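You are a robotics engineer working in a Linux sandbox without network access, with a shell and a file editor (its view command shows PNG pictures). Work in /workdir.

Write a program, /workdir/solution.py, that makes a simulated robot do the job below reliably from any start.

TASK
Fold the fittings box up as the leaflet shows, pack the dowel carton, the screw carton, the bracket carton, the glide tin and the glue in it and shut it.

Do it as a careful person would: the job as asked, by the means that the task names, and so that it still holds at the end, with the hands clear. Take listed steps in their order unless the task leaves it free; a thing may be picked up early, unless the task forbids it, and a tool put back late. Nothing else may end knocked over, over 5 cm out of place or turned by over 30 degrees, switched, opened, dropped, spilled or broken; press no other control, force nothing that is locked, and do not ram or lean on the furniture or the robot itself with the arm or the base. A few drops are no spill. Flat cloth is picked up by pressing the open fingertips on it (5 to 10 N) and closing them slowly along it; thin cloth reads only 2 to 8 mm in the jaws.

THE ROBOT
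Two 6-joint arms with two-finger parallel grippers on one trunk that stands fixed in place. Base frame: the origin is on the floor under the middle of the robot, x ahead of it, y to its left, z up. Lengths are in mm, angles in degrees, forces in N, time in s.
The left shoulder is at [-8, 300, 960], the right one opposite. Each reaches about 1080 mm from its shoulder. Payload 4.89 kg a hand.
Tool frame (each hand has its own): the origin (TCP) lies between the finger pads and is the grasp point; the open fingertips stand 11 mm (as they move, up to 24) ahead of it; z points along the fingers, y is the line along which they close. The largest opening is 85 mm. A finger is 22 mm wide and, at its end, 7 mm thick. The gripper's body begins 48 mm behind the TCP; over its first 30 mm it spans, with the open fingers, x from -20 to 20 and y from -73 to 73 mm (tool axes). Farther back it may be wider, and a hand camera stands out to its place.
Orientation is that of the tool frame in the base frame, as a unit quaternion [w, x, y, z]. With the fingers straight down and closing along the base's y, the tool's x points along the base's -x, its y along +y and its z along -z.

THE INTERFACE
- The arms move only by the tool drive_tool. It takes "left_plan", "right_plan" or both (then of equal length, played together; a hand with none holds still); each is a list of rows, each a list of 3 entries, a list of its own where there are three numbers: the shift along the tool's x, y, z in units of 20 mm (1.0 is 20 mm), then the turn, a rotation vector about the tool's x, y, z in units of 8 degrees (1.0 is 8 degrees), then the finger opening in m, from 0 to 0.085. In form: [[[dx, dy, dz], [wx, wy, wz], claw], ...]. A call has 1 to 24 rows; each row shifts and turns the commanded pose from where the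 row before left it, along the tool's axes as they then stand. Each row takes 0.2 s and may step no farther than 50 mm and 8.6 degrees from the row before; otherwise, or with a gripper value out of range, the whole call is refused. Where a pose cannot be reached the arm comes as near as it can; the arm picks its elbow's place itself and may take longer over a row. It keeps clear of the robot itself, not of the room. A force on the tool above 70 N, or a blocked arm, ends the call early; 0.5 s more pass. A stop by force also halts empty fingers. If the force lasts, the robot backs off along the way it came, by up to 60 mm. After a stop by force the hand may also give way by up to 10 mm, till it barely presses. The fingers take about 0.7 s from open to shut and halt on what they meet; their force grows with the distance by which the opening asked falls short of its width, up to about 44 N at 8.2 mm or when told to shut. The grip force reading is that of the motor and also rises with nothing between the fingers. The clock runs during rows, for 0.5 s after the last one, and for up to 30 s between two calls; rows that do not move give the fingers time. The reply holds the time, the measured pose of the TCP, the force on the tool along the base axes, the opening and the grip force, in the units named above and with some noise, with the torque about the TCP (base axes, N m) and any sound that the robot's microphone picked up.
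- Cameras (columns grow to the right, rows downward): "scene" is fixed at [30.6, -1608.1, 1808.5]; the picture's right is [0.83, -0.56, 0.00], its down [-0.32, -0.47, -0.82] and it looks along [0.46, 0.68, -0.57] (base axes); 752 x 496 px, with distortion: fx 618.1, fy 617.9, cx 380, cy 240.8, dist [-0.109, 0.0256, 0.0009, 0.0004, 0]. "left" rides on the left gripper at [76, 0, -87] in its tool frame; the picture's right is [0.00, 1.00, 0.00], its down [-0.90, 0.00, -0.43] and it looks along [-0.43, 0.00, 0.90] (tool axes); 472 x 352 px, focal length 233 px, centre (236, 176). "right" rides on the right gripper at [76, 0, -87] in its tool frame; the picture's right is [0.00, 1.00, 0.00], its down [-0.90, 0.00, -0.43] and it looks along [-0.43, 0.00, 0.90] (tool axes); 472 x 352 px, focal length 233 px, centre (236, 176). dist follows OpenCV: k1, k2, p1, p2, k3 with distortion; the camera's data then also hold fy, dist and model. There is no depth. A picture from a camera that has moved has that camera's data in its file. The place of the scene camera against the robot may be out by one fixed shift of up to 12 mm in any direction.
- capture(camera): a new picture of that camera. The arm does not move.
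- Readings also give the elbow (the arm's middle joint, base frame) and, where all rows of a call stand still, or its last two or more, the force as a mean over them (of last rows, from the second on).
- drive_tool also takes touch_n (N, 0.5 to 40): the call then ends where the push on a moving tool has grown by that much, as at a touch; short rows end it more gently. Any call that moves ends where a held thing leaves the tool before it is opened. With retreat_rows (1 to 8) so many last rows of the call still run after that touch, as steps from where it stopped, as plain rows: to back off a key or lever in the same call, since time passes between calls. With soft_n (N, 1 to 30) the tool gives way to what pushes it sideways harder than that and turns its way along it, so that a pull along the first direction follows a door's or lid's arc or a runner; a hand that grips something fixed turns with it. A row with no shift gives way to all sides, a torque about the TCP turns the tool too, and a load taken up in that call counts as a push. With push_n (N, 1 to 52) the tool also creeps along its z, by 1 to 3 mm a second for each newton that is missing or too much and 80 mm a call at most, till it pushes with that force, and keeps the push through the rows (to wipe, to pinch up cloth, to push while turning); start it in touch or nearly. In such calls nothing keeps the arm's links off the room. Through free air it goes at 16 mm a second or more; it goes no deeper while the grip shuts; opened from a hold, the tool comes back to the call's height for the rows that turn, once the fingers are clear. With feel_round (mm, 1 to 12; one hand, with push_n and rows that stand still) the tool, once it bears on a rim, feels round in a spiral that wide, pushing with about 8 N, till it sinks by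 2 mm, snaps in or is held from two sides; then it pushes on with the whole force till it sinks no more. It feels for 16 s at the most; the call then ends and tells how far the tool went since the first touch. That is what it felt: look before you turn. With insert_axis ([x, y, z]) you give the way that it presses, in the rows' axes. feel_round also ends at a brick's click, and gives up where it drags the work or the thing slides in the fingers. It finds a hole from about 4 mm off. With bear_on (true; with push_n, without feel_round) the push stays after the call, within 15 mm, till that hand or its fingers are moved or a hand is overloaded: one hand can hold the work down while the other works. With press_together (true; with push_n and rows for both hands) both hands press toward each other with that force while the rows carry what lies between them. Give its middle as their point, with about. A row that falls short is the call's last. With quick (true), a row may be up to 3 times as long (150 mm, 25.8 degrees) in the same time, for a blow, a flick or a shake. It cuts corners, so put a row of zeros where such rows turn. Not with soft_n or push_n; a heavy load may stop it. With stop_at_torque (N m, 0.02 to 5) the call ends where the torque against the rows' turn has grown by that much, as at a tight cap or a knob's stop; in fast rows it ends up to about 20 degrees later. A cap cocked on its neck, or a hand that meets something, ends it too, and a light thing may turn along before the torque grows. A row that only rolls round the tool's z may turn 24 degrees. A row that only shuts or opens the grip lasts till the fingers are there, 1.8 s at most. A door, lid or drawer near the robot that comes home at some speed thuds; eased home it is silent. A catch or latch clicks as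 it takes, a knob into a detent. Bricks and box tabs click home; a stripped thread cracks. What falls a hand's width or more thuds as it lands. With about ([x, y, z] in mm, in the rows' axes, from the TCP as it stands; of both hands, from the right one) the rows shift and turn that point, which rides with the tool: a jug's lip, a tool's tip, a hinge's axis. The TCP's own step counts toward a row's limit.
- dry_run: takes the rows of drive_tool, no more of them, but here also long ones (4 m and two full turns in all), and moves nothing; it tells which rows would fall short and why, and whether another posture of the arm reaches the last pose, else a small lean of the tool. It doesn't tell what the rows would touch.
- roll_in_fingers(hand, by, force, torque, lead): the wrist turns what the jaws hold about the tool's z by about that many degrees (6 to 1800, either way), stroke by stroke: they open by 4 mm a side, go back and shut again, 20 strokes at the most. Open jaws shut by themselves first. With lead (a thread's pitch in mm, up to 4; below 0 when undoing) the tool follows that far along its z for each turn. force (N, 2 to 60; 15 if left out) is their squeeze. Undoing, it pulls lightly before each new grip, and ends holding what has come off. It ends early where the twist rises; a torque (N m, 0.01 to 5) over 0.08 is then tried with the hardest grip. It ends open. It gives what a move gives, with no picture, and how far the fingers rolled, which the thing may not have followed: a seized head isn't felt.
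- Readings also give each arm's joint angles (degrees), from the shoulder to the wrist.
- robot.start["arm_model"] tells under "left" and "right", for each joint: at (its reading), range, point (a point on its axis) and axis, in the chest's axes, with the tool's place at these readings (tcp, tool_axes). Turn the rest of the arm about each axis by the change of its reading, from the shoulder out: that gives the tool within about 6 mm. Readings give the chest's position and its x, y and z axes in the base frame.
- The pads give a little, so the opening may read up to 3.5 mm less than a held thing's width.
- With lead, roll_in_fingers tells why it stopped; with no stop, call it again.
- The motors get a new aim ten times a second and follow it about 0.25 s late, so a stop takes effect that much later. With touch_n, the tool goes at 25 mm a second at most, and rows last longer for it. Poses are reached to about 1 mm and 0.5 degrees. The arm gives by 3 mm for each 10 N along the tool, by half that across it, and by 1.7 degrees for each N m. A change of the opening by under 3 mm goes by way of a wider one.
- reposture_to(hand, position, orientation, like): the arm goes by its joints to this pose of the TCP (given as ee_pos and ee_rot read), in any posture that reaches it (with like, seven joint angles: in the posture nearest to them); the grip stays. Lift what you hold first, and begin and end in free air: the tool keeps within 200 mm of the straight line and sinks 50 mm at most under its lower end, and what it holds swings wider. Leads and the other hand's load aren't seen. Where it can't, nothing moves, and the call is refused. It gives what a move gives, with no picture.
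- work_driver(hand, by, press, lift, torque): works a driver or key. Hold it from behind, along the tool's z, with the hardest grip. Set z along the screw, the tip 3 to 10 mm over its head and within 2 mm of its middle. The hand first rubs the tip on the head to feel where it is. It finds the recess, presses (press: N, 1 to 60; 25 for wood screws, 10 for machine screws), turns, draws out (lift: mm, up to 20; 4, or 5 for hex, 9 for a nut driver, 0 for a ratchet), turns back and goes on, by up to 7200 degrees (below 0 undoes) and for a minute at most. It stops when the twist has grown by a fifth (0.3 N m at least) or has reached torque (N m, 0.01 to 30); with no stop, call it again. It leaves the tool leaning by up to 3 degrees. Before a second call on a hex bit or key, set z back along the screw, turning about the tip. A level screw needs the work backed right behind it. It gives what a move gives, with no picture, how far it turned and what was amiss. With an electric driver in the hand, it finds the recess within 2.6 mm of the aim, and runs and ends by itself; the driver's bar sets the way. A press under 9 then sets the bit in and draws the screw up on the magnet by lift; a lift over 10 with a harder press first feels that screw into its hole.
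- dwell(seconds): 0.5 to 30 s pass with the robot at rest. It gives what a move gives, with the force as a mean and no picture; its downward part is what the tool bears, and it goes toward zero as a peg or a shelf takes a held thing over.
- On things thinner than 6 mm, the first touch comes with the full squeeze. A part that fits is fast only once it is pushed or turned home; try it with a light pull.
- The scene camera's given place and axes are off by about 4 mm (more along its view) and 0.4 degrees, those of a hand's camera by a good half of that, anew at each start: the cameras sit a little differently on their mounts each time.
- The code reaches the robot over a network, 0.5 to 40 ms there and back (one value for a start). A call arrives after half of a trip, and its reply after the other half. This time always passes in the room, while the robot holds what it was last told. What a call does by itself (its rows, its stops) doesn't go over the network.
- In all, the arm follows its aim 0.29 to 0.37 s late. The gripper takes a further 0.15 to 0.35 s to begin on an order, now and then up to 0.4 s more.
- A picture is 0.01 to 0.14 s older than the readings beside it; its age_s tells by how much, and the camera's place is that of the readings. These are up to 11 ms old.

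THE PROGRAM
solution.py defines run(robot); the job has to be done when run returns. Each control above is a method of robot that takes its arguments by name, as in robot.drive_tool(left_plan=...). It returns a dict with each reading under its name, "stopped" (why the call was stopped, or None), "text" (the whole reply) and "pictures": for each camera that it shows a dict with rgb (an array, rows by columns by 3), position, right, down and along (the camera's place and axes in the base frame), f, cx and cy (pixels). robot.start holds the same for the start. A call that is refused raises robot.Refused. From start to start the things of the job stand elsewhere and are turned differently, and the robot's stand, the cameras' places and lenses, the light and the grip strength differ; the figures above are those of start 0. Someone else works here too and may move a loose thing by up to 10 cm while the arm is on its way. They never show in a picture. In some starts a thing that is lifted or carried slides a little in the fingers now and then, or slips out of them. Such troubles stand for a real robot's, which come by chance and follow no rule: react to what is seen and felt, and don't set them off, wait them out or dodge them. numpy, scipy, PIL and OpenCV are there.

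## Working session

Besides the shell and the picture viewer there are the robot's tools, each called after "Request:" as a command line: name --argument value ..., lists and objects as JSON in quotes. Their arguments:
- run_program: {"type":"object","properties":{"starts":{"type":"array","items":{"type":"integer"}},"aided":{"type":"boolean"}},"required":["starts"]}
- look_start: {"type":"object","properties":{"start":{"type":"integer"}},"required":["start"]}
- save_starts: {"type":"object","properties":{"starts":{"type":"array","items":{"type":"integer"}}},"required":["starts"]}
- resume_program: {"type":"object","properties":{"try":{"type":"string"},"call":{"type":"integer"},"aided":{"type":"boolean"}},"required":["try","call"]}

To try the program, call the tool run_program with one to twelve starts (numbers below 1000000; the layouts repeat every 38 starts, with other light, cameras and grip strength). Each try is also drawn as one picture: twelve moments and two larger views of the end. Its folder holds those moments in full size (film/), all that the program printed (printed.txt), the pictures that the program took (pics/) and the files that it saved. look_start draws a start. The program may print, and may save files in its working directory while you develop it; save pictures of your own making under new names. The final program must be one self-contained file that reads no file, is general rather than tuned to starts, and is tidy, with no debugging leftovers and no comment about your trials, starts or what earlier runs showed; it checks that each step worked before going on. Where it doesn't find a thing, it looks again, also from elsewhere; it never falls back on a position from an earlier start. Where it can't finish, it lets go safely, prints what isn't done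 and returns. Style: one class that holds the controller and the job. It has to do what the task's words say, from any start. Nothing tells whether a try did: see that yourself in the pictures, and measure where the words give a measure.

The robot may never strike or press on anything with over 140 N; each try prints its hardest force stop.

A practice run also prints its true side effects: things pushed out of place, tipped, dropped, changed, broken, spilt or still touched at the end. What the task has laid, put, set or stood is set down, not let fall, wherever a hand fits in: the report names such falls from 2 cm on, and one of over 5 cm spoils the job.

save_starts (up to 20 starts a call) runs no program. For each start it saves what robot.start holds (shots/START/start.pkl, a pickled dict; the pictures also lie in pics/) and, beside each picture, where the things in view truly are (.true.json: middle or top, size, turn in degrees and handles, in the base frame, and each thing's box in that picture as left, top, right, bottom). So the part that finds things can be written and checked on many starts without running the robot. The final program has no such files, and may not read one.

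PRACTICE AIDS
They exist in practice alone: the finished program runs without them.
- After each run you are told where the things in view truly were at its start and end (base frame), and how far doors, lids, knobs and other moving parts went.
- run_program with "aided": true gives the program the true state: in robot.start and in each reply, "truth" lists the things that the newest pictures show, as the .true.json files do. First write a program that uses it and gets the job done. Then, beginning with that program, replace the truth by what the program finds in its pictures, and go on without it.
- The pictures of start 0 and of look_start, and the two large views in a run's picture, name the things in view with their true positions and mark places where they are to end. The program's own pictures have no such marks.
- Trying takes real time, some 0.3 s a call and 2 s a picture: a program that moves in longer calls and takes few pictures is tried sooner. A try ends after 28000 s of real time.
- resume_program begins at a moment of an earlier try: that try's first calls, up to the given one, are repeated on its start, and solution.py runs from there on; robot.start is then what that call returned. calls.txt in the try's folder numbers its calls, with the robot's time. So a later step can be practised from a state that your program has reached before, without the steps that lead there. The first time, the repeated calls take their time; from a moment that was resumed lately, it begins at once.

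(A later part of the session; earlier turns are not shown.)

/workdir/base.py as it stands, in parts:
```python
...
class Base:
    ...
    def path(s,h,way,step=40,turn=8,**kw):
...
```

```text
truly, at the end (base frame, mm): fittings box middle [756.0, -43.0, 741.0], turned 95.0 degrees; dowel carton middle [783.0, 4.0, 756.0], turned 94.0 degrees; fittings box inside top [754.0, -43.0, 743.0], turned 95.0 degrees; screw carton middle [718.0, -101.0, 755.0], turned -86.0 degrees; bracket carton middle [712.0, 8.0, 757.0], turned 94.0 degrees; glide tin middle [717.0, -44.0, 754.0], turned -62.0 degrees; glue middle [789.0, -85.0, 753.0], turned 95.0 degrees; fittings box lid middle [751.0, -43.0, 788.0], turned to 91.7 degrees (shut 90.0, open 0.0); fittings box wall top middle [844.0, -36.0, 792.0], turned to 83.1 degrees (shut 90.0, open 0.0); fittings box left lid wing middle [761.0, -141.0, 769.0], turned to 87.9 degrees (shut 90.0, open 0.0); fittings box left side middle [764.0, -144.0, 767.0], turned to 89.9 degrees (shut 90.0, open 0.0); fittings box inner wall middle [840.0, -36.0, 768.0], turned to 96.0 degrees (shut 90.0, open 0.0); fittings box front wall middle [847.0, -36.0, 767.0], turned to 89.5 degrees (shut 90.0, open 0.0); fittings box left front ear middle [849.0, -108.0, 767.0], turned to 89.6 degrees (shut 90.0, open 0.0); fittings box back wall middle [664.0, -50.0, 767.0], turned to 90.5 degrees (shut 90.0, open 0.0); fittings box right side middle [748.0, 58.0, 767.0], turned to 90.0 degrees (shut 90.0, open 0.0)
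truly, parts that move: fittings box right front ear turns from 90 (shut) to 0 (open) degrees: -0 at the start, -68.2 to 159 on the way, 89.6 at the end; fittings box right side turns from 90 (shut) to 0 (open) degrees: 0 at the start, -0.1 to 157.6 on the way, 90 at the end; fittings box inner wall turns from 90 (shut) to 0 (open) degrees: -0 at the start, -0.1 to 103.9 on the way, 96 at the end; fittings box wall top turns from 90 (shut) to 0 (open) degrees: -0 at the start, -0 to 98.5 on the way, 83.1 at the end; fittings box front wall turns from 90 (shut) to 0 (open) degrees: -0 at the start, -0.1 to 90.7 on the way, 89.5 at the end; fittings box right back ear turns from 90 (shut) to 0 (open) degrees: 0 at the start, -68.2 to 159 on the way, 90 at the end; fittings box right lid wing turns from 90 (shut) to 0 (open) degrees: 0 at the start, 0 to 110.9 on the way, 87.9 at the end; fittings box lid flap turns from 90 (shut) to 0 (open) degrees: 0 at the start, -0.1 to 165.3 on the way, 97.4 at the end
The box is folded, packed and shut.

start 104: the program ran to its end; ended at 1070 s after 478 calls; force stops 0; side effects: none; picture: runs/069_start104/film.png
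truly, at the start (base frame, mm): fittings box middle [827.0, -449.0, 741.0], turned 149.0 degrees; dowel carton middle [688.0, -199.0, 753.0], turned 64.0 degrees; fittings box inside top [826.0, -450.0, 743.0], turned 149.0 degrees; screw carton middle [911.0, 12.0, 752.0], turned -43.0 degrees; bracket carton middle [676.0, -27.0, 754.0], turned -179.0 degrees; glide tin middle [734.0, -108.0, 751.0], turned -118.0 degrees; glue middle [964.0, -129.0, 750.0], turned 132.0 degrees; fittings box right back ear middle [659.0, -483.0, 741.0], turned to 0.0 degrees (shut 90.0, open 0.0); fittings box right side middle [719.0, -383.0, 741.0], turned to 0.0 degrees (shut 90.0, open 0.0); fittings box right lid wing middle [608.0, -587.0, 741.0], turned to 0.0 degrees (shut 90.0, open 0.0); fittings box back wall middle [767.0, -549.0, 741.0], turned to -0.0 degrees (shut 90.0, open 0.0); fittings box lid middle [709.0, -644.0, 741.0], turned to 0.0 degrees (shut 90.0, open 0.0); fittings box right front ear middle [780.0, -283.0, 741.0], turned to -0.0 degrees (shut 90.0, open 0.0); fittings box front wall middle [887.0, -349.0, 741.0], turned to -0.0 degrees (shut 90.0, open 0.0); fittings box lid flap middle [654.0, -736.0, 741.0], turned to 0.0 degrees (shut 90.0, open 0.0); fittings box wall top middle [902.0, -325.0, 741.0], turned to -0.0 degrees (shut 90.0, open 0.0)
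truly, at the end (base frame, mm): fittings box middle [733.0, -72.0, 741.0], turned 94.0 degrees; dowel carton middle [760.0, -25.0, 756.0], turned 95.0 degrees; fittings box inside top [732.0, -72.0, 743.0], turned 94.0 degrees; screw carton middle [699.0, -133.0, 755.0], turned 94.0 degrees; bracket carton middle [690.0, -19.0, 757.0], turned -85.0 degrees; glide tin middle [695.0, -75.0, 754.0], turned -54.0 degrees; glue middle [766.0, -115.0, 753.0], turned -85.0 degrees; fittings box lid middle [729.0, -73.0, 788.0], turned to 91.6 degrees (shut 90.0, open 0.0); fittings box wall top middle [822.0, -65.0, 792.0], turned to 82.4 degrees (shut 90.0, open 0.0); fittings box left lid wing middle [739.0, -170.0, 769.0], turned to 87.9 degrees (shut 90.0, open 0.0); fittings box left side middle [741.0, -174.0, 767.0], turned to 89.7 degrees (shut 90.0, open 0.0); fittings box inner wall middle [818.0, -66.0, 768.0], turned to 96.7 degrees (shut 90.0, open 0.0); fittings box front wall middle [825.0, -65.0, 767.0], turned to 89.5 degrees (shut 90.0, open 0.0); fittings box back wall middle [642.0, -79.0, 767.0], turned to 90.5 degrees (shut 90.0, open 0.0); fittings box right front ear middle [816.0, 7.0, 767.0], turned to 89.6 degrees (shut 90.0, open 0.0); fittings box right side middle [725.0, 29.0, 767.0], turned to 89.9 degrees (shut 90.0, open 0.0)
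truly, parts that move: fittings box right back ear turns from 90 (shut) to 0 (open) degrees: 0 at the start, -68.3 to 159.8 on the way, 90.9 at the end; fittings box right side turns from 90 (shut) to 0 (open) degrees: 0 at the start, 0 to 157.7 on the way, 89.9 at the end; fittings box right lid wing turns from 90 (shut) to 0 (open) degrees: 0 at the start, 0 to 109.5 on the way, 87.9 at the end; fittings box back wall turns from 90 (shut) to 0 (open) degrees: -0 at the start, -0.2 to 90.5 on the way, 90.5 at the end; fittings box lid turns from 90 (shut) to 0 (open) degrees: 0 at the start, -0.2 to 91.6 on the way, 91.6 at the end; fittings box right front ear turns from 90 (shut) to 0 (open) degrees: -0 at the start, -68.4 to 156.3 on the way, 89.6 at the end; fittings box front wall turns from 90 (shut) to 0 (open) degrees: -0 at the start, -0.1 to 90.5 on the way, 89.5 at the end; fittings box lid flap turns from 90 (shut) to 0 (open) degrees: 0 at the start, -0.1 to 165.2 on the way, 98.5 at the end
The box is folded, packed and shut.

start 105: the program ran to its end; ended at 1154 s after 525 calls; force stops 0; side effects: none; picture: runs/069_start105/film.png
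truly, at the start (base frame, mm): fittings box middle [827.0, -504.0, 741.0], turned 172.0 degrees; dowel carton middle [828.0, -230.0, 753.0], turned -46.0 degrees; fittings box inside top [827.0, -506.0, 743.0], turned 172.0 degrees; screw carton middle [924.0, -150.0, 752.0], turned -41.0 degrees; bracket carton middle [1002.0, -12.0, 754.0], turned 17.0 degrees; glide tin middle [698.0, -260.0, 751.0], turned -95.0 degrees; glue middle [927.0, -245.0, 750.0], turned 100.0 degrees; fittings box right back ear middle [686.0, -601.0, 741.0], turned to 0.0 degrees (shut 90.0, open 0.0); fittings box right side middle [702.0, -486.0, 741.0], turned to 0.0 degrees (shut 90.0, open 0.0); fittings box right lid wing middle [680.0, -717.0, 741.0], turned to 0.0 degrees (shut 90.0, open 0.0); fittings box right front ear middle [719.0, -370.0, 741.0], turned to -0.0 degrees (shut 90.0, open 0.0); fittings box back wall middle [811.0, -620.0, 741.0], turned to -0.0 degrees (shut 90.0, open 0.0); fittings box lid middle [795.0, -730.0, 741.0], turned to 0.0 degrees (shut 90.0, open 0.0)
truly, at the end (base frame, mm): fittings box middle [762.0, -43.0, 741.0], turned 94.0 degrees; dowel carton middle [790.0, 5.0, 756.0], turned 94.0 degrees; fittings box inside top [760.0, -43.0, 743.0], turned 94.0 degrees; screw carton middle [725.0, -104.0, 755.0], turned 95.0 degrees; bracket carton middle [718.0, 10.0, 757.0], turned 94.0 degrees; glide tin middle [723.0, -47.0, 754.0], turned -6.0 degrees; fittings box lid middle [757.0, -43.0, 788.0], turned to 91.9 degrees (shut 90.0, open 0.0); fittings box wall top middle [850.0, -36.0, 792.0], turned to 82.5 degrees (shut 90.0, open 0.0); fittings box left lid wing middle [767.0, -141.0, 768.0], turned to 87.9 degrees (shut 90.0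, open 0.0); fittings box left side middle [770.0, -144.0, 767.0], turned to 89.9 degrees (shut 90.0, open 0.0); fittings box inner wall middle [846.0, -37.0, 768.0], turned to 96.6 degrees (shut 90.0, open 0.0); fittings box front wall middle [853.0, -36.0, 767.0], turned to 89.5 degrees (shut 90.0, open 0.0); fittings box left front ear middle [855.0, -108.0, 767.0], turned to 89.6 degrees (shut 90.0, open 0.0); fittings box back wall middle [671.0, -50.0, 767.0], turned to 90.5 degrees (shut 90.0, open 0.0); fittings box right front ear middle [844.0, 36.0, 767.0], turned to 89.6 degrees (shut 90.0, open 0.0); fittings box right side middle [754.0, 58.0, 767.0], turned to 89.9 degrees (shut 90.0, open 0.0)
truly, parts that move: fittings box right back ear turns from 90 (shut) to 0 (open) degrees: 0 at the start, -68.3 to 157.4 on the way, 89.6 at the end; fittings box right side turns from 90 (shut) to 0 (open) degrees: 0 at the start, -1.1 to 157.7 on the way, 89.9 at the end; fittings box right lid wing turns from 90 (shut) to 0 (open) degrees: 0 at the start, 0 to 109.5 on the way, 87.9 at the end; fittings box right front ear turns from 90 (shut) to 0 (open) degrees: -0 at the start, -68.4 to 156 on the way, 89.6 at the end; fittings box back wall turns from 90 (shut) to 0 (open) degrees: -0 at the start, -0.2 to 90.5 on the way, 90.5 at the end; fittings box lid turns from 90 (shut) to 0 (open) degrees: 0 at the start, -0.3 to 91.9 on the way, 91.9 at the end; fittings box lid flap turns from 90 (shut) to 0 (open) degrees: 0 at the start, -0.1 to 165.1 on the way, 98.4 at the end; fittings box front wall turns from 90 (shut) to 0 (open) degrees: -0 at the start, -0 to 90.5 on the way, 89.5 at the end
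The screw carton slipped; picking it up again.
The box is folded, packed and shut.

start 106: the program ran to its end; ended at 1050 s after 468 calls; force stops 0; side effects: none; picture: runs/069_start106/film.png
truly, at the start (base frame, mm): fittings box middle [735.0, -515.0, 741.0], turned 170.0 degrees; dowel carton middle [800.0, -246.0, 753.0], turned 178.0 degrees; fittings box inside top [735.0, -517.0, 743.0], turned 170.0 degrees; screw carton middle [903.0, -226.0, 752.0], turned -84.0 degrees; bracket carton middle [932.0, -102.0, 754.0], turned -114.0 degrees; glide tin middle [677.0, -184.0, 751.0], turned 15.0 degrees; glue middle [698.0, -82.0, 750.0], turned 108.0 degrees; fittings box right side middle [611.0, -493.0, 741.0], turned to 0.0 degrees (shut 90.0, open 0.0); fittings box right back ear middle [590.0, -607.0, 741.0], turned to 0.0 degrees (shut 90.0, open 0.0); fittings box right front ear middle [631.0, -377.0, 741.0], turned to -0.0 degrees (shut 90.0, open 0.0); fittings box right lid wing middle [580.0, -722.0, 741.0], turned to 0.0 degrees (shut 90.0, open 0.0); fittings box back wall middle [715.0, -630.0, 741.0], turned to -0.0 degrees (shut 90.0, open 0.0); fittings box front wall middle [756.0, -400.0, 741.0], turned to -0.0 degrees (shut 90.0, open 0.0); fittings box wall top middle [761.0, -372.0, 741.0], turned to -0.0 degrees (shut 90.0, open 0.0); fittings box inner wall middle [766.0, -345.0, 741.0], turned to -0.0 degrees (shut 90.0, open 0.0); fittings box lid middle [695.0, -740.0, 741.0], turned to 0.0 degrees (shut 90.0, open 0.0)
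truly, at the end (base frame, mm): fittings box middle [734.0, -75.0, 741.0], turned 94.0 degrees; dowel carton middle [762.0, -28.0, 756.0], turned -86.0 degrees; fittings box inside top [732.0, -75.0, 743.0], turned 94.0 degrees; bracket carton middle [690.0, -22.0, 757.0], turned -86.0 degrees; glide tin middle [695.0, -81.0, 754.0], turned 86.0 degrees; glue middle [767.0, -117.0, 753.0], turned 93.0 degrees; fittings box lid middle [729.0, -75.0, 788.0], turned to 91.8 degrees (shut 90.0, open 0.0); fittings box wall top middle [822.0, -69.0, 792.0], turned to 82.1 degrees (shut 90.0, open 0.0); fittings box left lid wing middle [738.0, -172.0, 768.0], turned to 87.9 degrees (shut 90.0, open 0.0); fittings box left side middle [740.0, -176.0, 767.0], turned to 89.7 degrees (shut 90.0, open 0.0); fittings box inner wall middle [818.0, -69.0, 768.0], turned to 97.0 degrees (shut 90.0, open 0.0); fittings box front wall middle [825.0, -69.0, 767.0], turned to 89.5 degrees (shut 90.0, open 0.0); fittings box left front ear middle [827.0, -141.0, 767.0], turned to 89.6 degrees (shut 90.0, open 0.0); fittings box back wall middle [643.0, -81.0, 767.0], turned to 90.5 degrees (shut 90.0, open 0.0); fittings box right front ear middle [817.0, 3.0, 767.0], turned to 89.6 degrees (shut 90.0, open 0.0); fittings box right side middle [727.0, 27.0, 767.0], turned to 89.9 degrees (shut 90.0, open 0.0)
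truly, parts that move: fittings box right side turns from 90 (shut) to 0 (open) degrees: 0 at the start, 0 to 157.3 on the way, 89.9 at the end; fittings box right back ear turns from 90 (shut) to 0 (open) degrees: 0 at the start, -67.1 to 164.7 on the way, 93.8 at the end; fittings box right front ear turns from 90 (shut) to 0 (open) degrees: -0 at the start, -67.1 to 162.2 on the way, 89.6 at the end; fittings box right lid wing turns from 90 (shut) to 0 (open) degrees: 0 at the start, 0 to 107.8 on the way, 87.9 at the end; fittings box back wall turns from 90 (shut) to 0 (open) degrees: -0 at the start, -0.2 to 90.5 on the way, 90.5 at the end; fittings box front wall turns from 90 (shut) to 0 (open) degrees: -0 at the start, -0 to 90.5 on the way, 89.5 at the end; fittings box wall top turns from 90 (shut) to 0 (open) degrees: -0 at the start, -0 to 98.5 on the way, 82.1 at the end; fittings box inner wall turns from 90 (shut) to 0 (open) degrees: -0 at the start, -0.5 to 109.2 on the way, 97 at the end
The box is folded, packed and shut.

start 107: the program ran to its end; ended at 1076 s after 479 calls; force stops 0; side effects: none; picture: runs/069_start107/film.png
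truly, at the start (base frame, mm): fittings box middle [793.0, -421.0, 741.0], turned -178.0 degrees; dowel carton middle [805.0, -151.0, 753.0], turned 5.0 degrees; fittings box inside top [793.0, -423.0, 743.0], turned -178.0 degrees; screw carton middle [767.0, -42.0, 752.0], turned -97.0 degrees; bracket carton middle [892.0, -169.0, 754.0], turned 87.0 degrees; glide tin middle [722.0, -145.0, 751.0], turned -125.0 degrees; glue middle [868.0, 4.0, 750.0], turned -119.0 degrees; fittings box right side middle [666.0, -425.0, 741.0], turned to 0.0 degrees (shut 90.0, open 0.0); fittings box right back ear middle [670.0, -541.0, 741.0], turned to 0.0 degrees (shut 90.0, open 0.0); fittings box right front ear middle [663.0, -307.0, 741.0], turned to -0.0 degrees (shut 90.0, open 0.0); fittings box right lid wing middle [683.0, -656.0, 741.0], turned to 0.0 degrees (shut 90.0, open 0.0); fittings box back wall middle [796.0, -538.0, 741.0], turned to -0.0 degrees (shut 90.0, open 0.0); fittings box front wall middle [790.0, -304.0, 741.0], turned to -0.0 degrees (shut 90.0, open 0.0)
truly, at the end (base frame, mm): fittings box middle [752.0, -44.0, 741.0], turned 95.0 degrees; dowel carton middle [778.0, 3.0, 756.0], turned 95.0 degrees; fittings box inside top [750.0, -45.0, 743.0], turned 95.0 degrees; screw carton middle [718.0, -106.0, 755.0], turned -85.0 degrees; glide tin middle [713.0, -48.0, 754.0], turned -43.0 degrees; glue middle [784.0, -87.0, 753.0], turned -85.0 degrees; fittings box lid middle [747.0, -45.0, 788.0], turned to 91.9 degrees (shut 90.0, open 0.0); fittings box wall top middle [840.0, -37.0, 792.0], turned to 81.8 degrees (shut 90.0, open 0.0); fittings box left lid wing middle [758.0, -142.0, 768.0], turned to 87.9 degrees (shut 90.0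, open 0.0); fittings box left side middle [760.0, -146.0, 767.0], turned to 89.9 degrees (shut 90.0, open 0.0); fittings box inner wall middle [836.0, -37.0, 768.0], turned to 97.3 degrees (shut 90.0, open 0.0); fittings box front wall middle [843.0, -37.0, 767.0], turned to 89.5 degrees (shut 90.0, open 0.0); fittings box left front ear middle [846.0, -109.0, 767.0], turned to 89.6 degrees (shut 90.0, open 0.0); fittings box back wall middle [661.0, -52.0, 767.0], turned to 90.4 degrees (shut 90.0, open 0.0); fittings box right lid wing middle [741.0, 53.0, 768.0], turned to 87.9 degrees (shut 90.0, open 0.0); fittings box right front ear middle [834.0, 35.0, 767.0], turned to 89.6 degrees (shut 90.0, open 0.0)
truly, parts that move: fittings box right side turns from 90 (shut) to 0 (open) degrees: 0 at the start, -1.5 to 157.3 on the way, 89.9 at the end; fittings box right back ear turns from 90 (shut) to 0 (open) degrees: 0 at the start, -67 to 156.9 on the way, 89.7 at the end; fittings box right front ear turns from 90 (shut) to 0 (open) degrees: -0 at the start, -67 to 156.9 on the way, 89.6 at the end; fittings box right lid wing turns from 90 (shut) to 0 (open) degrees: 0 at the start, 0 to 110.6 on the way, 87.9 at the end; fittings box back wall turns from 90 (shut) to 0 (open) degrees: -0 at the start, -0.2 to 90.5 on the way, 90.4 at the end; fittings box front wall turns from 90 (shut) to 0 (open) degrees: -0 at the start, -0 to 90.6 on the way, 89.5 at the end; fittings box lid flap turns from 90 (shut) to 0 (open) degrees: 0 at the start, -0.1 to 164.3 on the way, 97.9 at the end; fittings box lid turns from 90 (shut) to 0 (open) degrees: 0 at the start, -0.3 to 91.9 on the way, 91.9 at the end
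The box is folded, packed and shut.

start 108: the program ran to its end; ended at 1122 s after 505 calls; force stops 0; side effects: none; picture: runs/069_start108/film.png
truly, at the start (base frame, mm): fittings box middle [824.0, -485.0, 741.0], turned 161.0 degrees; dowel carton middle [717.0, 36.0, 753.0], turned -2.0 degrees; fittings box inside top [824.0, -486.0, 743.0], turned 161.0 degrees; screw carton middle [830.0, -165.0, 752.0], turned 158.0 degrees; bracket carton middle [673.0, -300.0, 754.0], turned 166.0 degrees; glide tin middle [671.0, -71.0, 751.0], turned 54.0 degrees; glue middle [949.0, -207.0, 750.0], turned 24.0 degrees; fittings box right back ear middle [667.0, -553.0, 741.0], turned to 0.0 degrees (shut 90.0, open 0.0); fittings box right side middle [705.0, -443.0, 741.0], turned to 0.0 degrees (shut 90.0, open 0.0); fittings box right lid wing middle [638.0, -665.0, 741.0], turned to 0.0 degrees (shut 90.0, open 0.0); fittings box right front ear middle [744.0, -332.0, 741.0], turned to -0.0 degrees (shut 90.0, open 0.0); fittings box back wall middle [786.0, -595.0, 741.0], turned to -0.0 degrees (shut 90.0, open 0.0); fittings box lid middle [749.0, -700.0, 741.0], turned to 0.0 degrees (shut 90.0, open 0.0); fittings box front wall middle [863.0, -375.0, 741.0], turned to -0.0 degrees (shut 90.0, open 0.0); fittings box wall top middle [873.0, -348.0, 741.0], turned to -0.0 degrees (shut 90.0, open 0.0); fittings box inner wall middle [882.0, -322.0, 741.0], turned to -0.0 degrees (shut 90.0, open 0.0)
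truly, at the end (base frame, mm): dowel carton middle [760.0, -24.0, 756.0], turned 95.0 degrees; fittings box inside top [733.0, -74.0, 743.0], turned 95.0 degrees; screw carton middle [699.0, -135.0, 755.0], turned -85.0 degrees; bracket carton middle [690.0, -20.0, 757.0], turned -85.0 degrees; glide tin middle [695.0, -76.0, 754.0], turned 112.0 degrees; glue middle [769.0, -115.0, 753.0], turned 95.0 degrees; fittings box lid middle [730.0, -75.0, 789.0], turned to 91.4 degrees (shut 90.0, open 0.0); fittings box wall top middle [823.0, -66.0, 792.0], turned to 81.3 degrees (shut 90.0, open 0.0); fittings box left lid wing middle [741.0, -172.0, 769.0], turned to 87.9 degrees (shut 90.0, open 0.0); fittings box inner wall middle [819.0, -67.0, 768.0], turned to 97.7 degrees (shut 90.0, open 0.0); fittings box left side middle [744.0, -175.0, 767.0], turned to 89.7 degrees (shut 90.0, open 0.0); fittings box front wall middle [826.0, -66.0, 767.0], turned to 89.5 degrees (shut 90.0, open 0.0); fittings box left front ear middle [829.0, -139.0, 767.0], turned to 89.6 degrees (shut 90.0, open 0.0); fittings box back wall middle [644.0, -82.0, 767.0], turned to 90.5 degrees (shut 90.0, open 0.0); fittings box right lid wing middle [724.0, 23.0, 769.0], turned to 87.9 degrees (shut 90.0, open 0.0); fittings box right front ear middle [816.0, 6.0, 767.0], turned to 89.6 degrees (shut 90.0, open 0.0)
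truly, parts that move: fittings box right back ear turns from 90 (shut) to 0 (open) degrees: 0 at the start, -67.7 to 158.6 on the way, 90.2 at the end; fittings box right side turns from 90 (shut) to 0 (open) degrees: 0 at the start, 0 to 157.5 on the way, 89.9 at the end; fittings box right lid wing turns from 90 (shut) to 0 (open) degrees: 0 at the start, 0 to 110.6 on the way, 87.9 at the end; fittings box right front ear turns from 90 (shut) to 0 (open) degrees: -0 at the start, -67.7 to 154.2 on the way, 89.6 at the end; fittings box back wall turns from 90 (shut) to 0 (open) degrees: -0 at the start, -0.2 to 90.5 on the way, 90.5 at the end; fittings box lid turns from 90 (shut) to 0 (open) degrees: 0 at the start, -0.2 to 91.4 on the way, 91.4 at the end; fittings box front wall turns from 90 (shut) to 0 (open) degrees: -0 at the start, -0.1 to 90.6 on the way, 89.5 at the end; fittings box wall top turns from 90 (shut) to 0 (open) degrees: -0 at the start, -0 to 97.6 on the way, 81.3 at the end
The box is folded, packed and shut.

start 109: the program ran to its end; ended at 1141 s after 492 calls; force stops 0; side effects: none; picture: runs/069_start109/film.png
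truly, at the start (base frame, mm): fittings box middle [820.0, -471.0, 741.0], turned 176.0 degrees; dowel carton middle [755.0, 9.0, 753.0], turned -141.0 degrees; fittings box inside top [820.0, -472.0, 743.0], turned 176.0 degrees; screw carton middle [708.0, -143.0, 752.0], turned 33.0 degrees; bracket carton middle [930.0, -182.0, 754.0], turned 151.0 degrees; glide tin middle [806.0, -97.0, 751.0], turned 69.0 degrees; glue middle [807.0, -200.0, 750.0], turned -152.0 degrees; fittings box right front ear middle [701.0, -345.0, 741.0], turned to -0.0 degrees (shut 90.0, open 0.0); fittings box right side middle [694.0, -462.0, 741.0], turned to 0.0 degrees (shut 90.0, open 0.0); fittings box right back ear middle [686.0, -578.0, 741.0], turned to 0.0 degrees (shut 90.0, open 0.0); fittings box front wall middle [828.0, -354.0, 741.0], turned to -0.0 degrees (shut 90.0, open 0.0); fittings box wall top middle [829.0, -326.0, 741.0], turned to -0.0 degrees (shut 90.0, open 0.0); fittings box inner wall middle [831.0, -298.0, 741.0], turned to -0.0 degrees (shut 90.0, open 0.0); fittings box back wall middle [812.0, -587.0, 741.0], turned to -0.0 degrees (shut 90.0, open 0.0); fittings box right lid wing middle [688.0, -694.0, 741.0], turned to 0.0 degrees (shut 90.0, open 0.0)
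truly, at the end (base frame, mm): fittings box middle [751.0, -43.0, 741.0], turned 94.0 degrees; dowel carton middle [776.0, 5.0, 756.0], turned -86.0 degrees; fittings box inside top [749.0, -43.0, 743.0], turned 94.0 degrees; screw carton middle [715.0, -103.0, 755.0], turned 94.0 degrees; bracket carton middle [708.0, 11.0, 757.0], turned -86.0 degrees; glide tin middle [710.0, -44.0, 754.0], turned 138.0 degrees; glue middle [782.0, -85.0, 753.0], turned -86.0 degrees; fittings box lid middle [746.0, -43.0, 788.0], turned to 91.7 degrees (shut 90.0, open 0.0); fittings box wall top middle [839.0, -36.0, 792.0], turned to 83.1 degrees (shut 90.0, open 0.0); fittings box left lid wing middle [756.0, -140.0, 769.0], turned to 87.9 degrees (shut 90.0, open 0.0); fittings box left side middle [758.0, -144.0, 767.0], turned to 89.9 degrees (shut 90.0, open 0.0); fittings box inner wall middle [835.0, -36.0, 768.0], turned to 96.0 degrees (shut 90.0, open 0.0); fittings box front wall middle [842.0, -36.0, 767.0], turned to 89.5 degrees (shut 90.0, open 0.0); fittings box left front ear middle [844.0, -108.0, 767.0], turned to 89.6 degrees (shut 90.0, open 0.0); fittings box back wall middle [660.0, -49.0, 767.0], turned to 90.5 degrees (shut 90.0, open 0.0); fittings box right front ear middle [834.0, 36.0, 767.0], turned to 89.6 degrees (shut 90.0, open 0.0)
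truly, parts that move: fittings box right front ear turns from 90 (shut) to 0 (open) degrees: -0 at the start, -69.2 to 160.4 on the way, 89.6 at the end; fittings box right side turns from 90 (shut) to 0 (open) degrees: 0 at the start, 0 to 158 on the way, 90 at the end; fittings box right back ear turns from 90 (shut) to 0 (open) degrees: 0 at the start, -69.2 to 157.3 on the way, 89.6 at the end; fittings box front wall turns from 90 (shut) to 0 (open) degrees: -0 at the start, -0 to 90.6 on the way, 89.5 at the end; fittings box wall top turns from 90 (shut) to 0 (open) degrees: -0 at the start, -0 to 98.5 on the way, 83.1 at the end; fittings box inner wall turns from 90 (shut) to 0 (open) degrees: -0 at the start, -1 to 103.3 on the way, 96 at the end; fittings box back wall turns from 90 (shut) to 0 (open) degrees: -0 at the start, -0.2 to 90.5 on the way, 90.5 at the end; fittings box right lid wing turns from 90 (shut) to 0 (open) degrees: 0 at the start, 0 to 109.6 on the way, 87.9 at the end
The box is folded, packed and shut.

start 110: the program ran to its end; ended at 1120 s after 507 calls; force stops 0; side effects: none; picture: runs/069_start110/film.png
truly, at the start (base frame, mm): fittings box middle [870.0, -522.0, 741.0], turned 143.0 degrees; dowel carton middle [756.0, -162.0, 753.0], turned -120.0 degrees; fittings box inside top [869.0, -524.0, 743.0], turned 143.0 degrees; screw carton middle [661.0, -149.0, 752.0], turned -40.0 degrees; bracket carton middle [803.0, -21.0, 754.0], turned -94.0 degrees; glide tin middle [778.0, -270.0, 751.0], turned 4.0 degrees; glue middle [944.0, -157.0, 750.0], turned 30.0 degrees; fittings box right back ear middle [699.0, -539.0, 741.0], turned to 0.0 degrees (shut 90.0, open 0.0); fittings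 box right lid wing middle [637.0, -637.0, 741.0], turned to 0.0 degrees (shut 90.0, open 0.0); fittings box right side middle [768.0, -446.0, 741.0], turned to -0.0 degrees (shut 90.0, open 0.0)
truly, at the end (base frame, mm): fittings box middle [732.0, -74.0, 741.0], turned 95.0 degrees; dowel carton middle [757.0, -24.0, 756.0], turned -85.0 degrees; fittings box inside top [730.0, -74.0, 743.0], turned 95.0 degrees; screw carton middle [697.0, -134.0, 755.0], turned 95.0 degrees; bracket carton middle [688.0, -21.0, 757.0], turned -85.0 degrees; glide tin middle [692.0, -77.0, 754.0], turned 91.0 degrees; glue middle [764.0, -114.0, 753.0], turned 95.0 degrees; fittings box lid middle [728.0, -75.0, 789.0], turned to 91.1 degrees (shut 90.0, open 0.0); fittings box wall top middle [820.0, -67.0, 792.0], turned to 82.1 degrees (shut 90.0, open 0.0); fittings box left lid wing middle [739.0, -172.0, 770.0], turned to 87.9 degrees (shut 90.0, open 0.0); fittings box left side middle [741.0, -175.0, 767.0], turned to 89.9 degrees (shut 90.0, open 0.0); fittings box inner wall middle [817.0, -67.0, 768.0], turned to 97.0 degrees (shut 90.0, open 0.0); fittings box front wall middle [824.0, -66.0, 767.0], turned to 89.5 degrees (shut 90.0, open 0.0); fittings box back wall middle [641.0, -82.0, 767.0], turned to 90.4 degrees (shut 90.0, open 0.0); fittings box right front ear middle [814.0, 5.0, 767.0], turned to 89.6 degrees (shut 90.0, open 0.0); fittings box right side middle [724.0, 27.0, 767.0], turned to 89.9 degrees (shut 90.0, open 0.0)
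truly, parts that move: fittings box right back ear turns from 90 (shut) to 0 (open) degrees: 0 at the start, -68.4 to 159.3 on the way, 90.4 at the end; fittings box right lid wing turns from 90 (shut) to 0 (open) degrees: 0 at the start, 0 to 111.2 on the way, 87.9 at the end; fittings box right side turns from 90 (shut) to 0 (open) degrees: -0 at the start, -0.3 to 157.7 on the way, 89.9 at the end; fittings box lid flap turns from 90 (shut) to 0 (open) degrees: 0 at the start, -0.1 to 164.5 on the way, 98 at the end; fittings box lid turns from 90 (shut) to 0 (open) degrees: 0 at the start, -0.3 to 91.1 on the way, 91.1 at the end; fittings box left lid wing turns from 90 (shut) to 0 (open) degrees: 0 at the start, 0 to 111.3 on the way, 87.9 at the end; fittings box back wall turns from 90 (shut) to 0 (open) degrees: -0 at the start, -0.2 to 90.5 on the way, 90.4 at the end; fittings box right front ear turns from 90 (shut) to 0 (open) degrees: -0 at the start, -68.5 to 157 on the way, 89.6 at the end
The screw carton slipped; picking it up again.
The box is folded, packed and shut.

start 111: the program ran to its end; ended at 1026 s after 459 calls; force stops 0; side effects: none; picture: runs/069_start111/film.png
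truly, at the start (base frame, mm): fittings box middle [748.0, -511.0, 741.0], turned -160.0 degrees; dowel carton middle [801.0, -140.0, 753.0], turned -141.0 degrees; fittings box inside top [749.0, -513.0, 743.0], turned -160.0 degrees; screw carton middle [732.0, -222.0, 752.0], turned -172.0 degrees; bracket carton middle [813.0, -258.0, 754.0], turned -23.0 degrees; glide tin middle [691.0, -147.0, 751.0], turned 126.0 degrees; glue middle [922.0, -281.0, 750.0], turned -165.0 degrees; fittings box right front ear middle [589.0, -444.0, 741.0], turned to -0.0 degrees (shut 90.0, open 0.0); fittings box right side middle [629.0, -555.0, 741.0], turned to 0.0 degrees (shut 90.0, open 0.0); fittings box wall top middle [698.0, -375.0, 741.0], turned to -0.0 degrees (shut 90.0, open 0.0); fittings box inner wall middle [688.0, -349.0, 741.0], turned to 0.0 degrees (shut 90.0, open 0.0); fittings box front wall middle [708.0, -401.0, 741.0], turned to -0.0 degrees (shut 90.0, open 0.0); fittings box right back ear middle [670.0, -664.0, 741.0], turned to 0.0 degrees (shut 90.0, open 0.0); fittings box left front ear middle [826.0, -357.0, 741.0], turned to -0.0 degrees (shut 90.0, open 0.0); fittings box back wall middle [788.0, -621.0, 741.0], turned to -0.0 degrees (shut 90.0, open 0.0); fittings box left side middle [867.0, -467.0, 741.0], turned to 0.0 degrees (shut 90.0, open 0.0)
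truly, at the end (base frame, mm): dowel carton middle [761.0, -31.0, 756.0], turned -85.0 degrees; fittings box inside top [733.0, -76.0, 743.0], turned 95.0 degrees; screw carton middle [700.0, -137.0, 755.0], turned -85.0 degrees; bracket carton middle [690.0, -26.0, 757.0], turned 95.0 degrees; glide tin middle [696.0, -79.0, 754.0], turned -173.0 degrees; glue middle [769.0, -120.0, 753.0], turned -85.0 degrees; fittings box lid middle [730.0, -77.0, 788.0], turned to 91.9 degrees (shut 90.0, open 0.0); fittings box wall top middle [823.0, -68.0, 792.0], turned to 82.1 degrees (shut 90.0, open 0.0); fittings box left lid wing middle [741.0, -174.0, 768.0], turned to 87.9 degrees (shut 90.0, open 0.0); fittings box left side middle [743.0, -177.0, 767.0], turned to 89.9 degrees (shut 90.0, open 0.0); fittings box inner wall middle [819.0, -69.0, 768.0], turned to 97.0 degrees (shut 90.0, open 0.0); fittings box front wall middle [826.0, -68.0, 767.0], turned to 89.5 degrees (shut 90.0, open 0.0); fittings box left front ear middle [829.0, -140.0, 767.0], turned to 89.6 degrees (shut 90.0, open 0.0); fittings box back wall middle [643.0, -84.0, 767.0], turned to 90.5 degrees (shut 90.0, open 0.0); fittings box right lid wing middle [724.0, 21.0, 768.0], turned to 87.9 degrees (shut 90.0, open 0.0); fittings box right side middle [726.0, 25.0, 767.0], turned to 89.9 degrees (shut 90.0, open 0.0)
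truly, parts that move: fittings box right front ear turns from 90 (shut) to 0 (open) degrees: -0 at the start, -68.2 to 159.2 on the way, 89.6 at the end; fittings box right side turns from 90 (shut) to 0 (open) degrees: 0 at the start, 0 to 157.6 on the way, 89.9 at the end; fittings box wall top turns from 90 (shut) to 0 (open) degrees: -0 at the start, -0 to 98.5 on the way, 82.1 at the end; fittings box inner wall turns from 90 (shut) to 0 (open) degrees: 0 at the start, -2.2 to 109 on the way, 97 at the end; fittings box front wall turns from 90 (shut) to 0 (open) degrees: -0 at the start, -0.1 to 90.6 on the way, 89.5 at the end; fittings box right back ear turns from 90 (shut) to 0 (open) degrees: 0 at the start, -68.2 to 159.9 on the way, 90.7 at the end; fittings box left front ear turns from 90 (shut) to 0 (open) degrees: -0 at the start, -74.9 to 157.2 on the way, 89.6 at the end; fittings box back wall turns from 90 (shut) to 0 (open) degrees: -0 at the start, -0.2 to 90.5 on the way, 90.5 at the end
The box is folded, packed and shut.
```

```bash
cd /workdir; cp solution.py solution_run069.py; rm -rf src_v5; cp -r src src_v5; ls runs/069_start100 runs/069_start100/film; ls runs/069_start100/pics | tail -12; python3 -c "
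from PIL import Image
print(Image.open('runs/069_start100/film.png').size)"
```

```text
runs/069_start100:
calls.txt
film
film.png
pics
printed.txt
solution.py

runs/069_start100/film:
00_0s.png
01_43s.png
02_82s.png
03_121s.png
04_180s.png
05_254s.png
06_356s.png
07_503s.png
08_695s.png
09_815s.png
10_956s.png
11_1108s.png
506_right.json
506_right.png
508_right.json
508_right.png
510_right.json
510_right.png
524_right.json
524_right.png
530_right.json
530_right.png
533_right.json
533_right.png
(1280, 1000)
```

View /workdir/runs/069_start101/film.png

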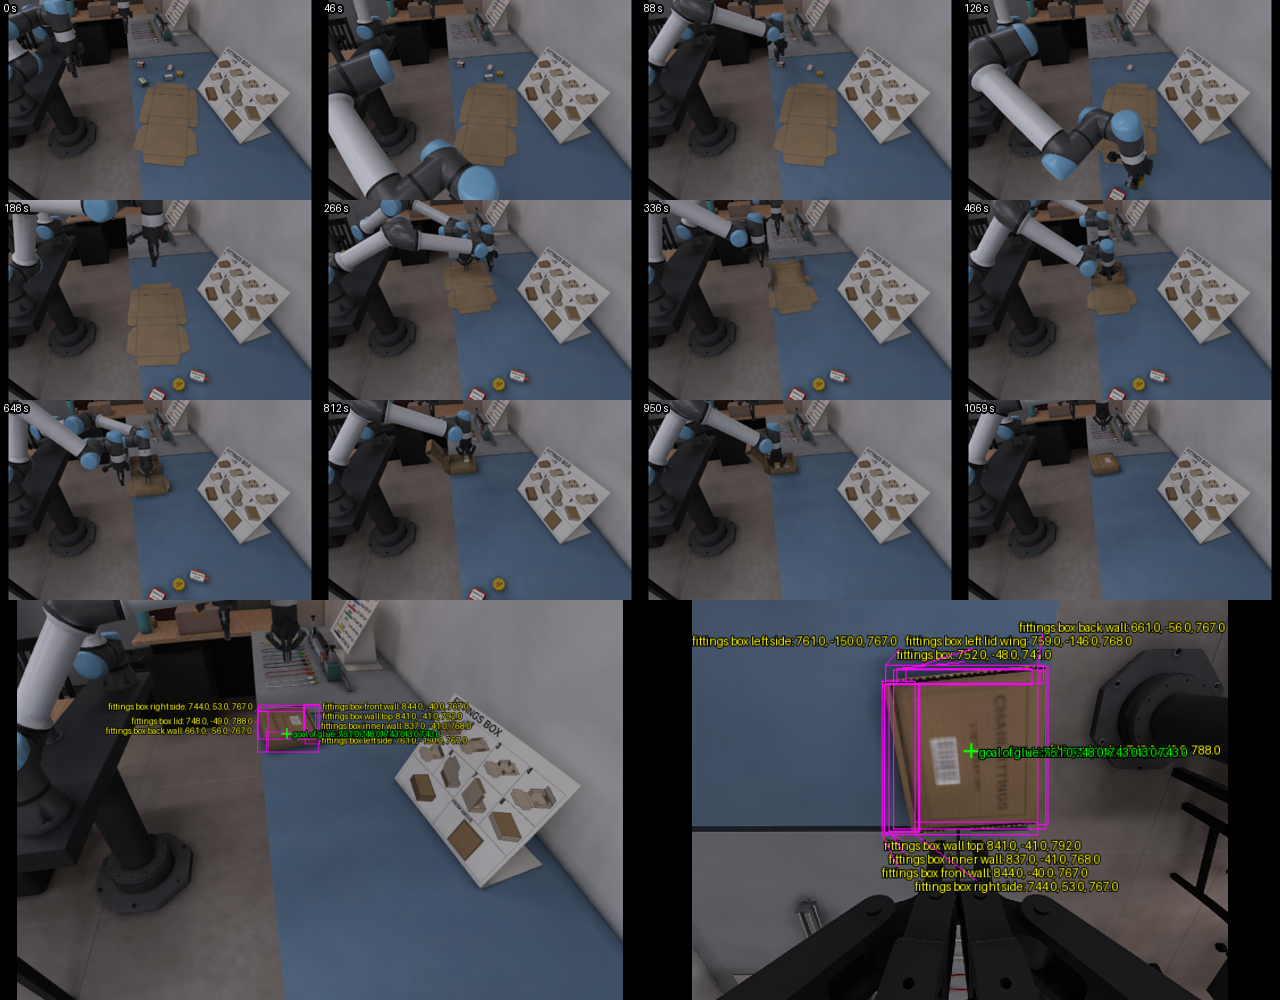

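```bash
cd /workdir; tail -5 runs/069_start100/calls.txt | cut -c1-200; cat > chk.py <<'E'
import sys,glob,cv2,numpy as np,os
rows=[]
for d in sorted(glob.glob(f'runs/{sys.argv[1]}_*')):
    P=sorted(glob.glob(d+'/pics/*_right.png'),key=lambda f:int(os.path.basename(f).split('_')[0]))
    ims=[]
    for f in (P[-4],P[-1]):
        im=cv2.imread(f)[30:270,116:356]
        im=np.clip(im.astype(float)*(110/np.median(im)),0,255).astype(np.uint8)
        im=cv2.resize(im,(260,260),interpolation=cv2.INTER_CUBIC)
        cv2.putText(im,d.split('start')[1]+' '+os.path.basename(f)[:3],(3,14),0,0.5,(0,255,255),1); ims.append(im)
    rows.append(np.hstack(ims))
while len(rows)%3: rows.append(rows[0]*0)
cv2.imwrite('v/a.png',np.vstack([np.hstack(rows[i:i+3]) for i in range(0,len(rows),3)]))
E
python3 chk.py 069
```

```text
473 1101.9 s drive_tool
474 1101.9 s capture
475 1104.5 s drive_tool
476 1107.8 s drive_tool
477 1107.8 s capture
```

View /workdir/v/a.png

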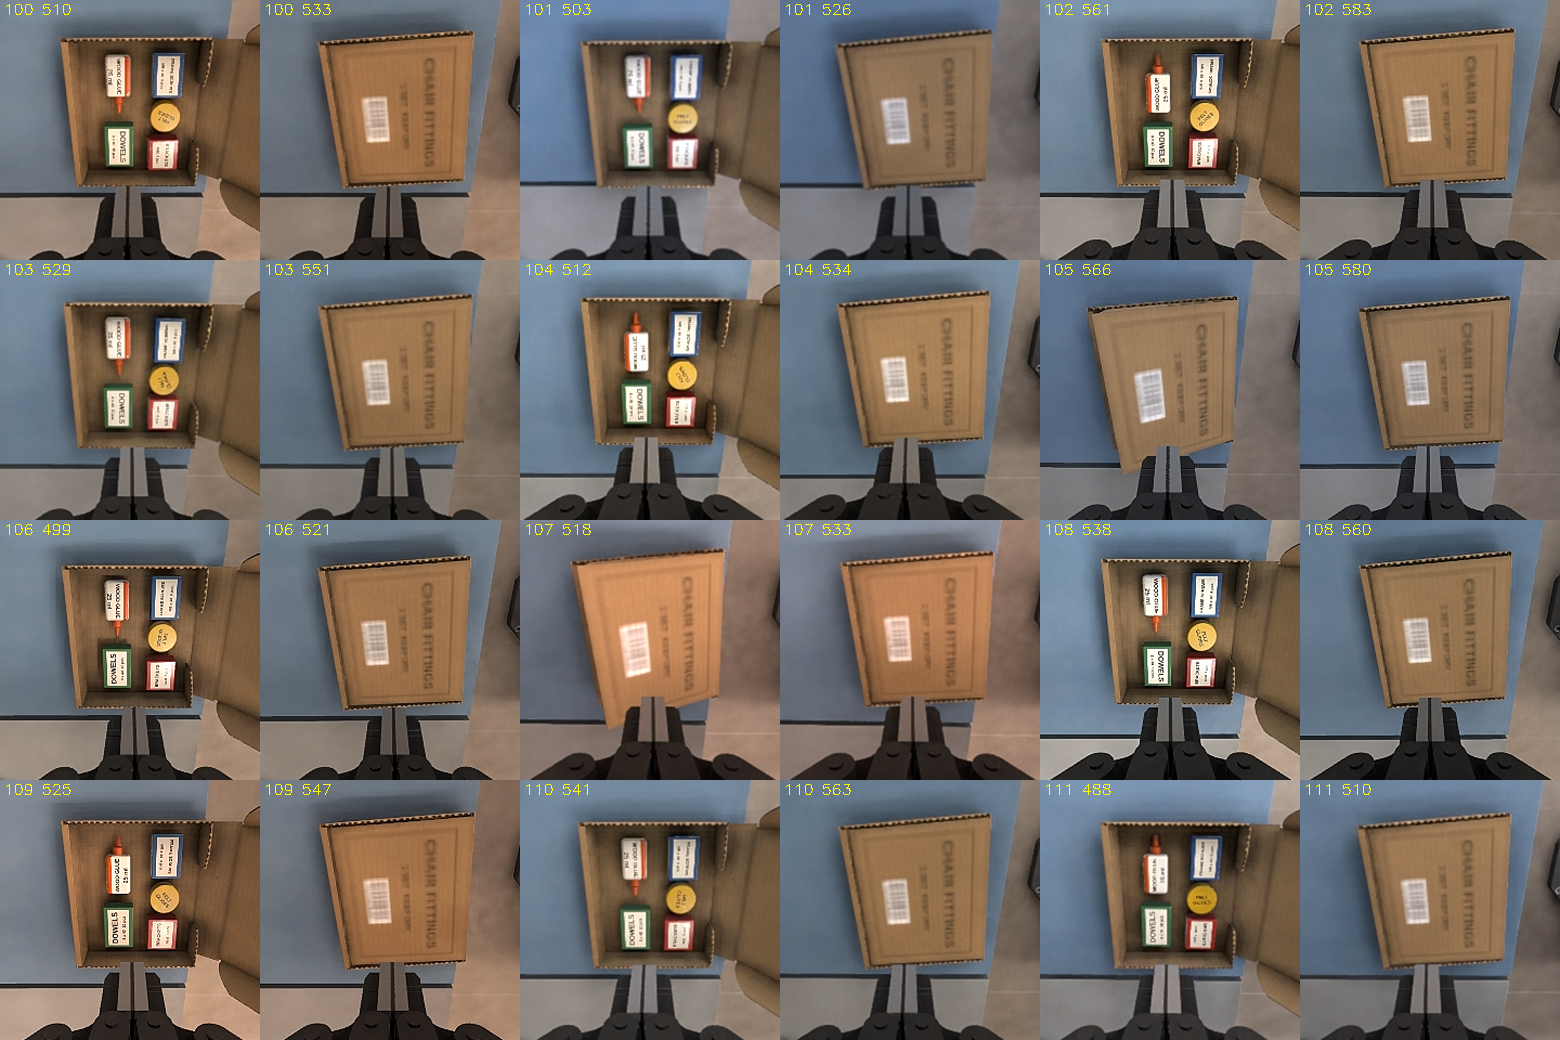

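```bash
cd /workdir; python3 - <<'E'
import glob,cv2,numpy as np,os
rows=[]
for d in ('runs/069_start105','runs/069_start107','runs/069_start104'):
    P=sorted(glob.glob(d+'/pics/*_right.png'),key=lambda f:int(os.path.basename(f).split('_')[0]))
    ims=[]
    for f in P[-5:]:
        im=cv2.imread(f)
        im=np.clip(im.astype(float)*(110/np.median(im)),0,255).astype(np.uint8)
        im=cv2.resize(im,(330,246),interpolation=cv2.INTER_AREA)
        cv2.putText(im,d.split('start')[1]+' '+os.path.basename(f)[:3],(3,14),0,0.5,(0,255,255),1); ims.append(im)
    rows.append(np.hstack(ims))
cv2.imwrite('v/a.png',np.vstack(rows))
E
for s in 105 107 104; do echo $s; tail -17 runs/069_start$s/calls.txt | tr '\n' ';'; echo; done
```

```text
105
509 1110.4 s drive_tool;510 1115.2 s drive_tool;511 1115.3 s capture;512 1120.3 s drive_tool;513 1124.3 s drive_tool;514 1125.5 s drive_tool;515 1129.6 s drive_tool;516 1129.6 s capture;517 1134.1 s drive_tool;518 1137.8 s drive_tool;519 1143.3 s dwell;520 1144.5 s drive_tool;521 1148.5 s drive_tool;522 1148.6 s capture;523 1151.0 s drive_tool;524 1154.2 s drive_tool;525 1154.2 s capture;
107
463 1032.1 s drive_tool;464 1036.9 s drive_tool;465 1036.9 s capture;466 1042.0 s drive_tool;467 1045.7 s drive_tool;468 1046.9 s drive_tool;469 1050.9 s drive_tool;470 1051.0 s capture;471 1055.5 s drive_tool;472 1059.3 s drive_tool;473 1064.8 s dwell;474 1066.0 s drive_tool;475 1070.0 s drive_tool;476 1070.0 s capture;477 1072.5 s drive_tool;478 1075.7 s drive_tool;479 1075.7 s capture;
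104
462 1027.2 s drive_tool;463 1032.1 s drive_tool;464 1033.1 s drive_tool;465 1034.6 s drive_tool;466 1035.9 s drive_tool;467 1039.1 s drive_tool;468 1044.0 s drive_tool;469 1044.0 s capture;470 1049.1 s drive_tool;471 1052.8 s drive_tool;472 1058.4 s dwell;473 1059.6 s drive_tool;474 1063.7 s drive_tool;475 1063.7 s capture;476 1066.3 s drive_tool;477 1069.5 s drive_tool;478 1069.5 s capture;
```

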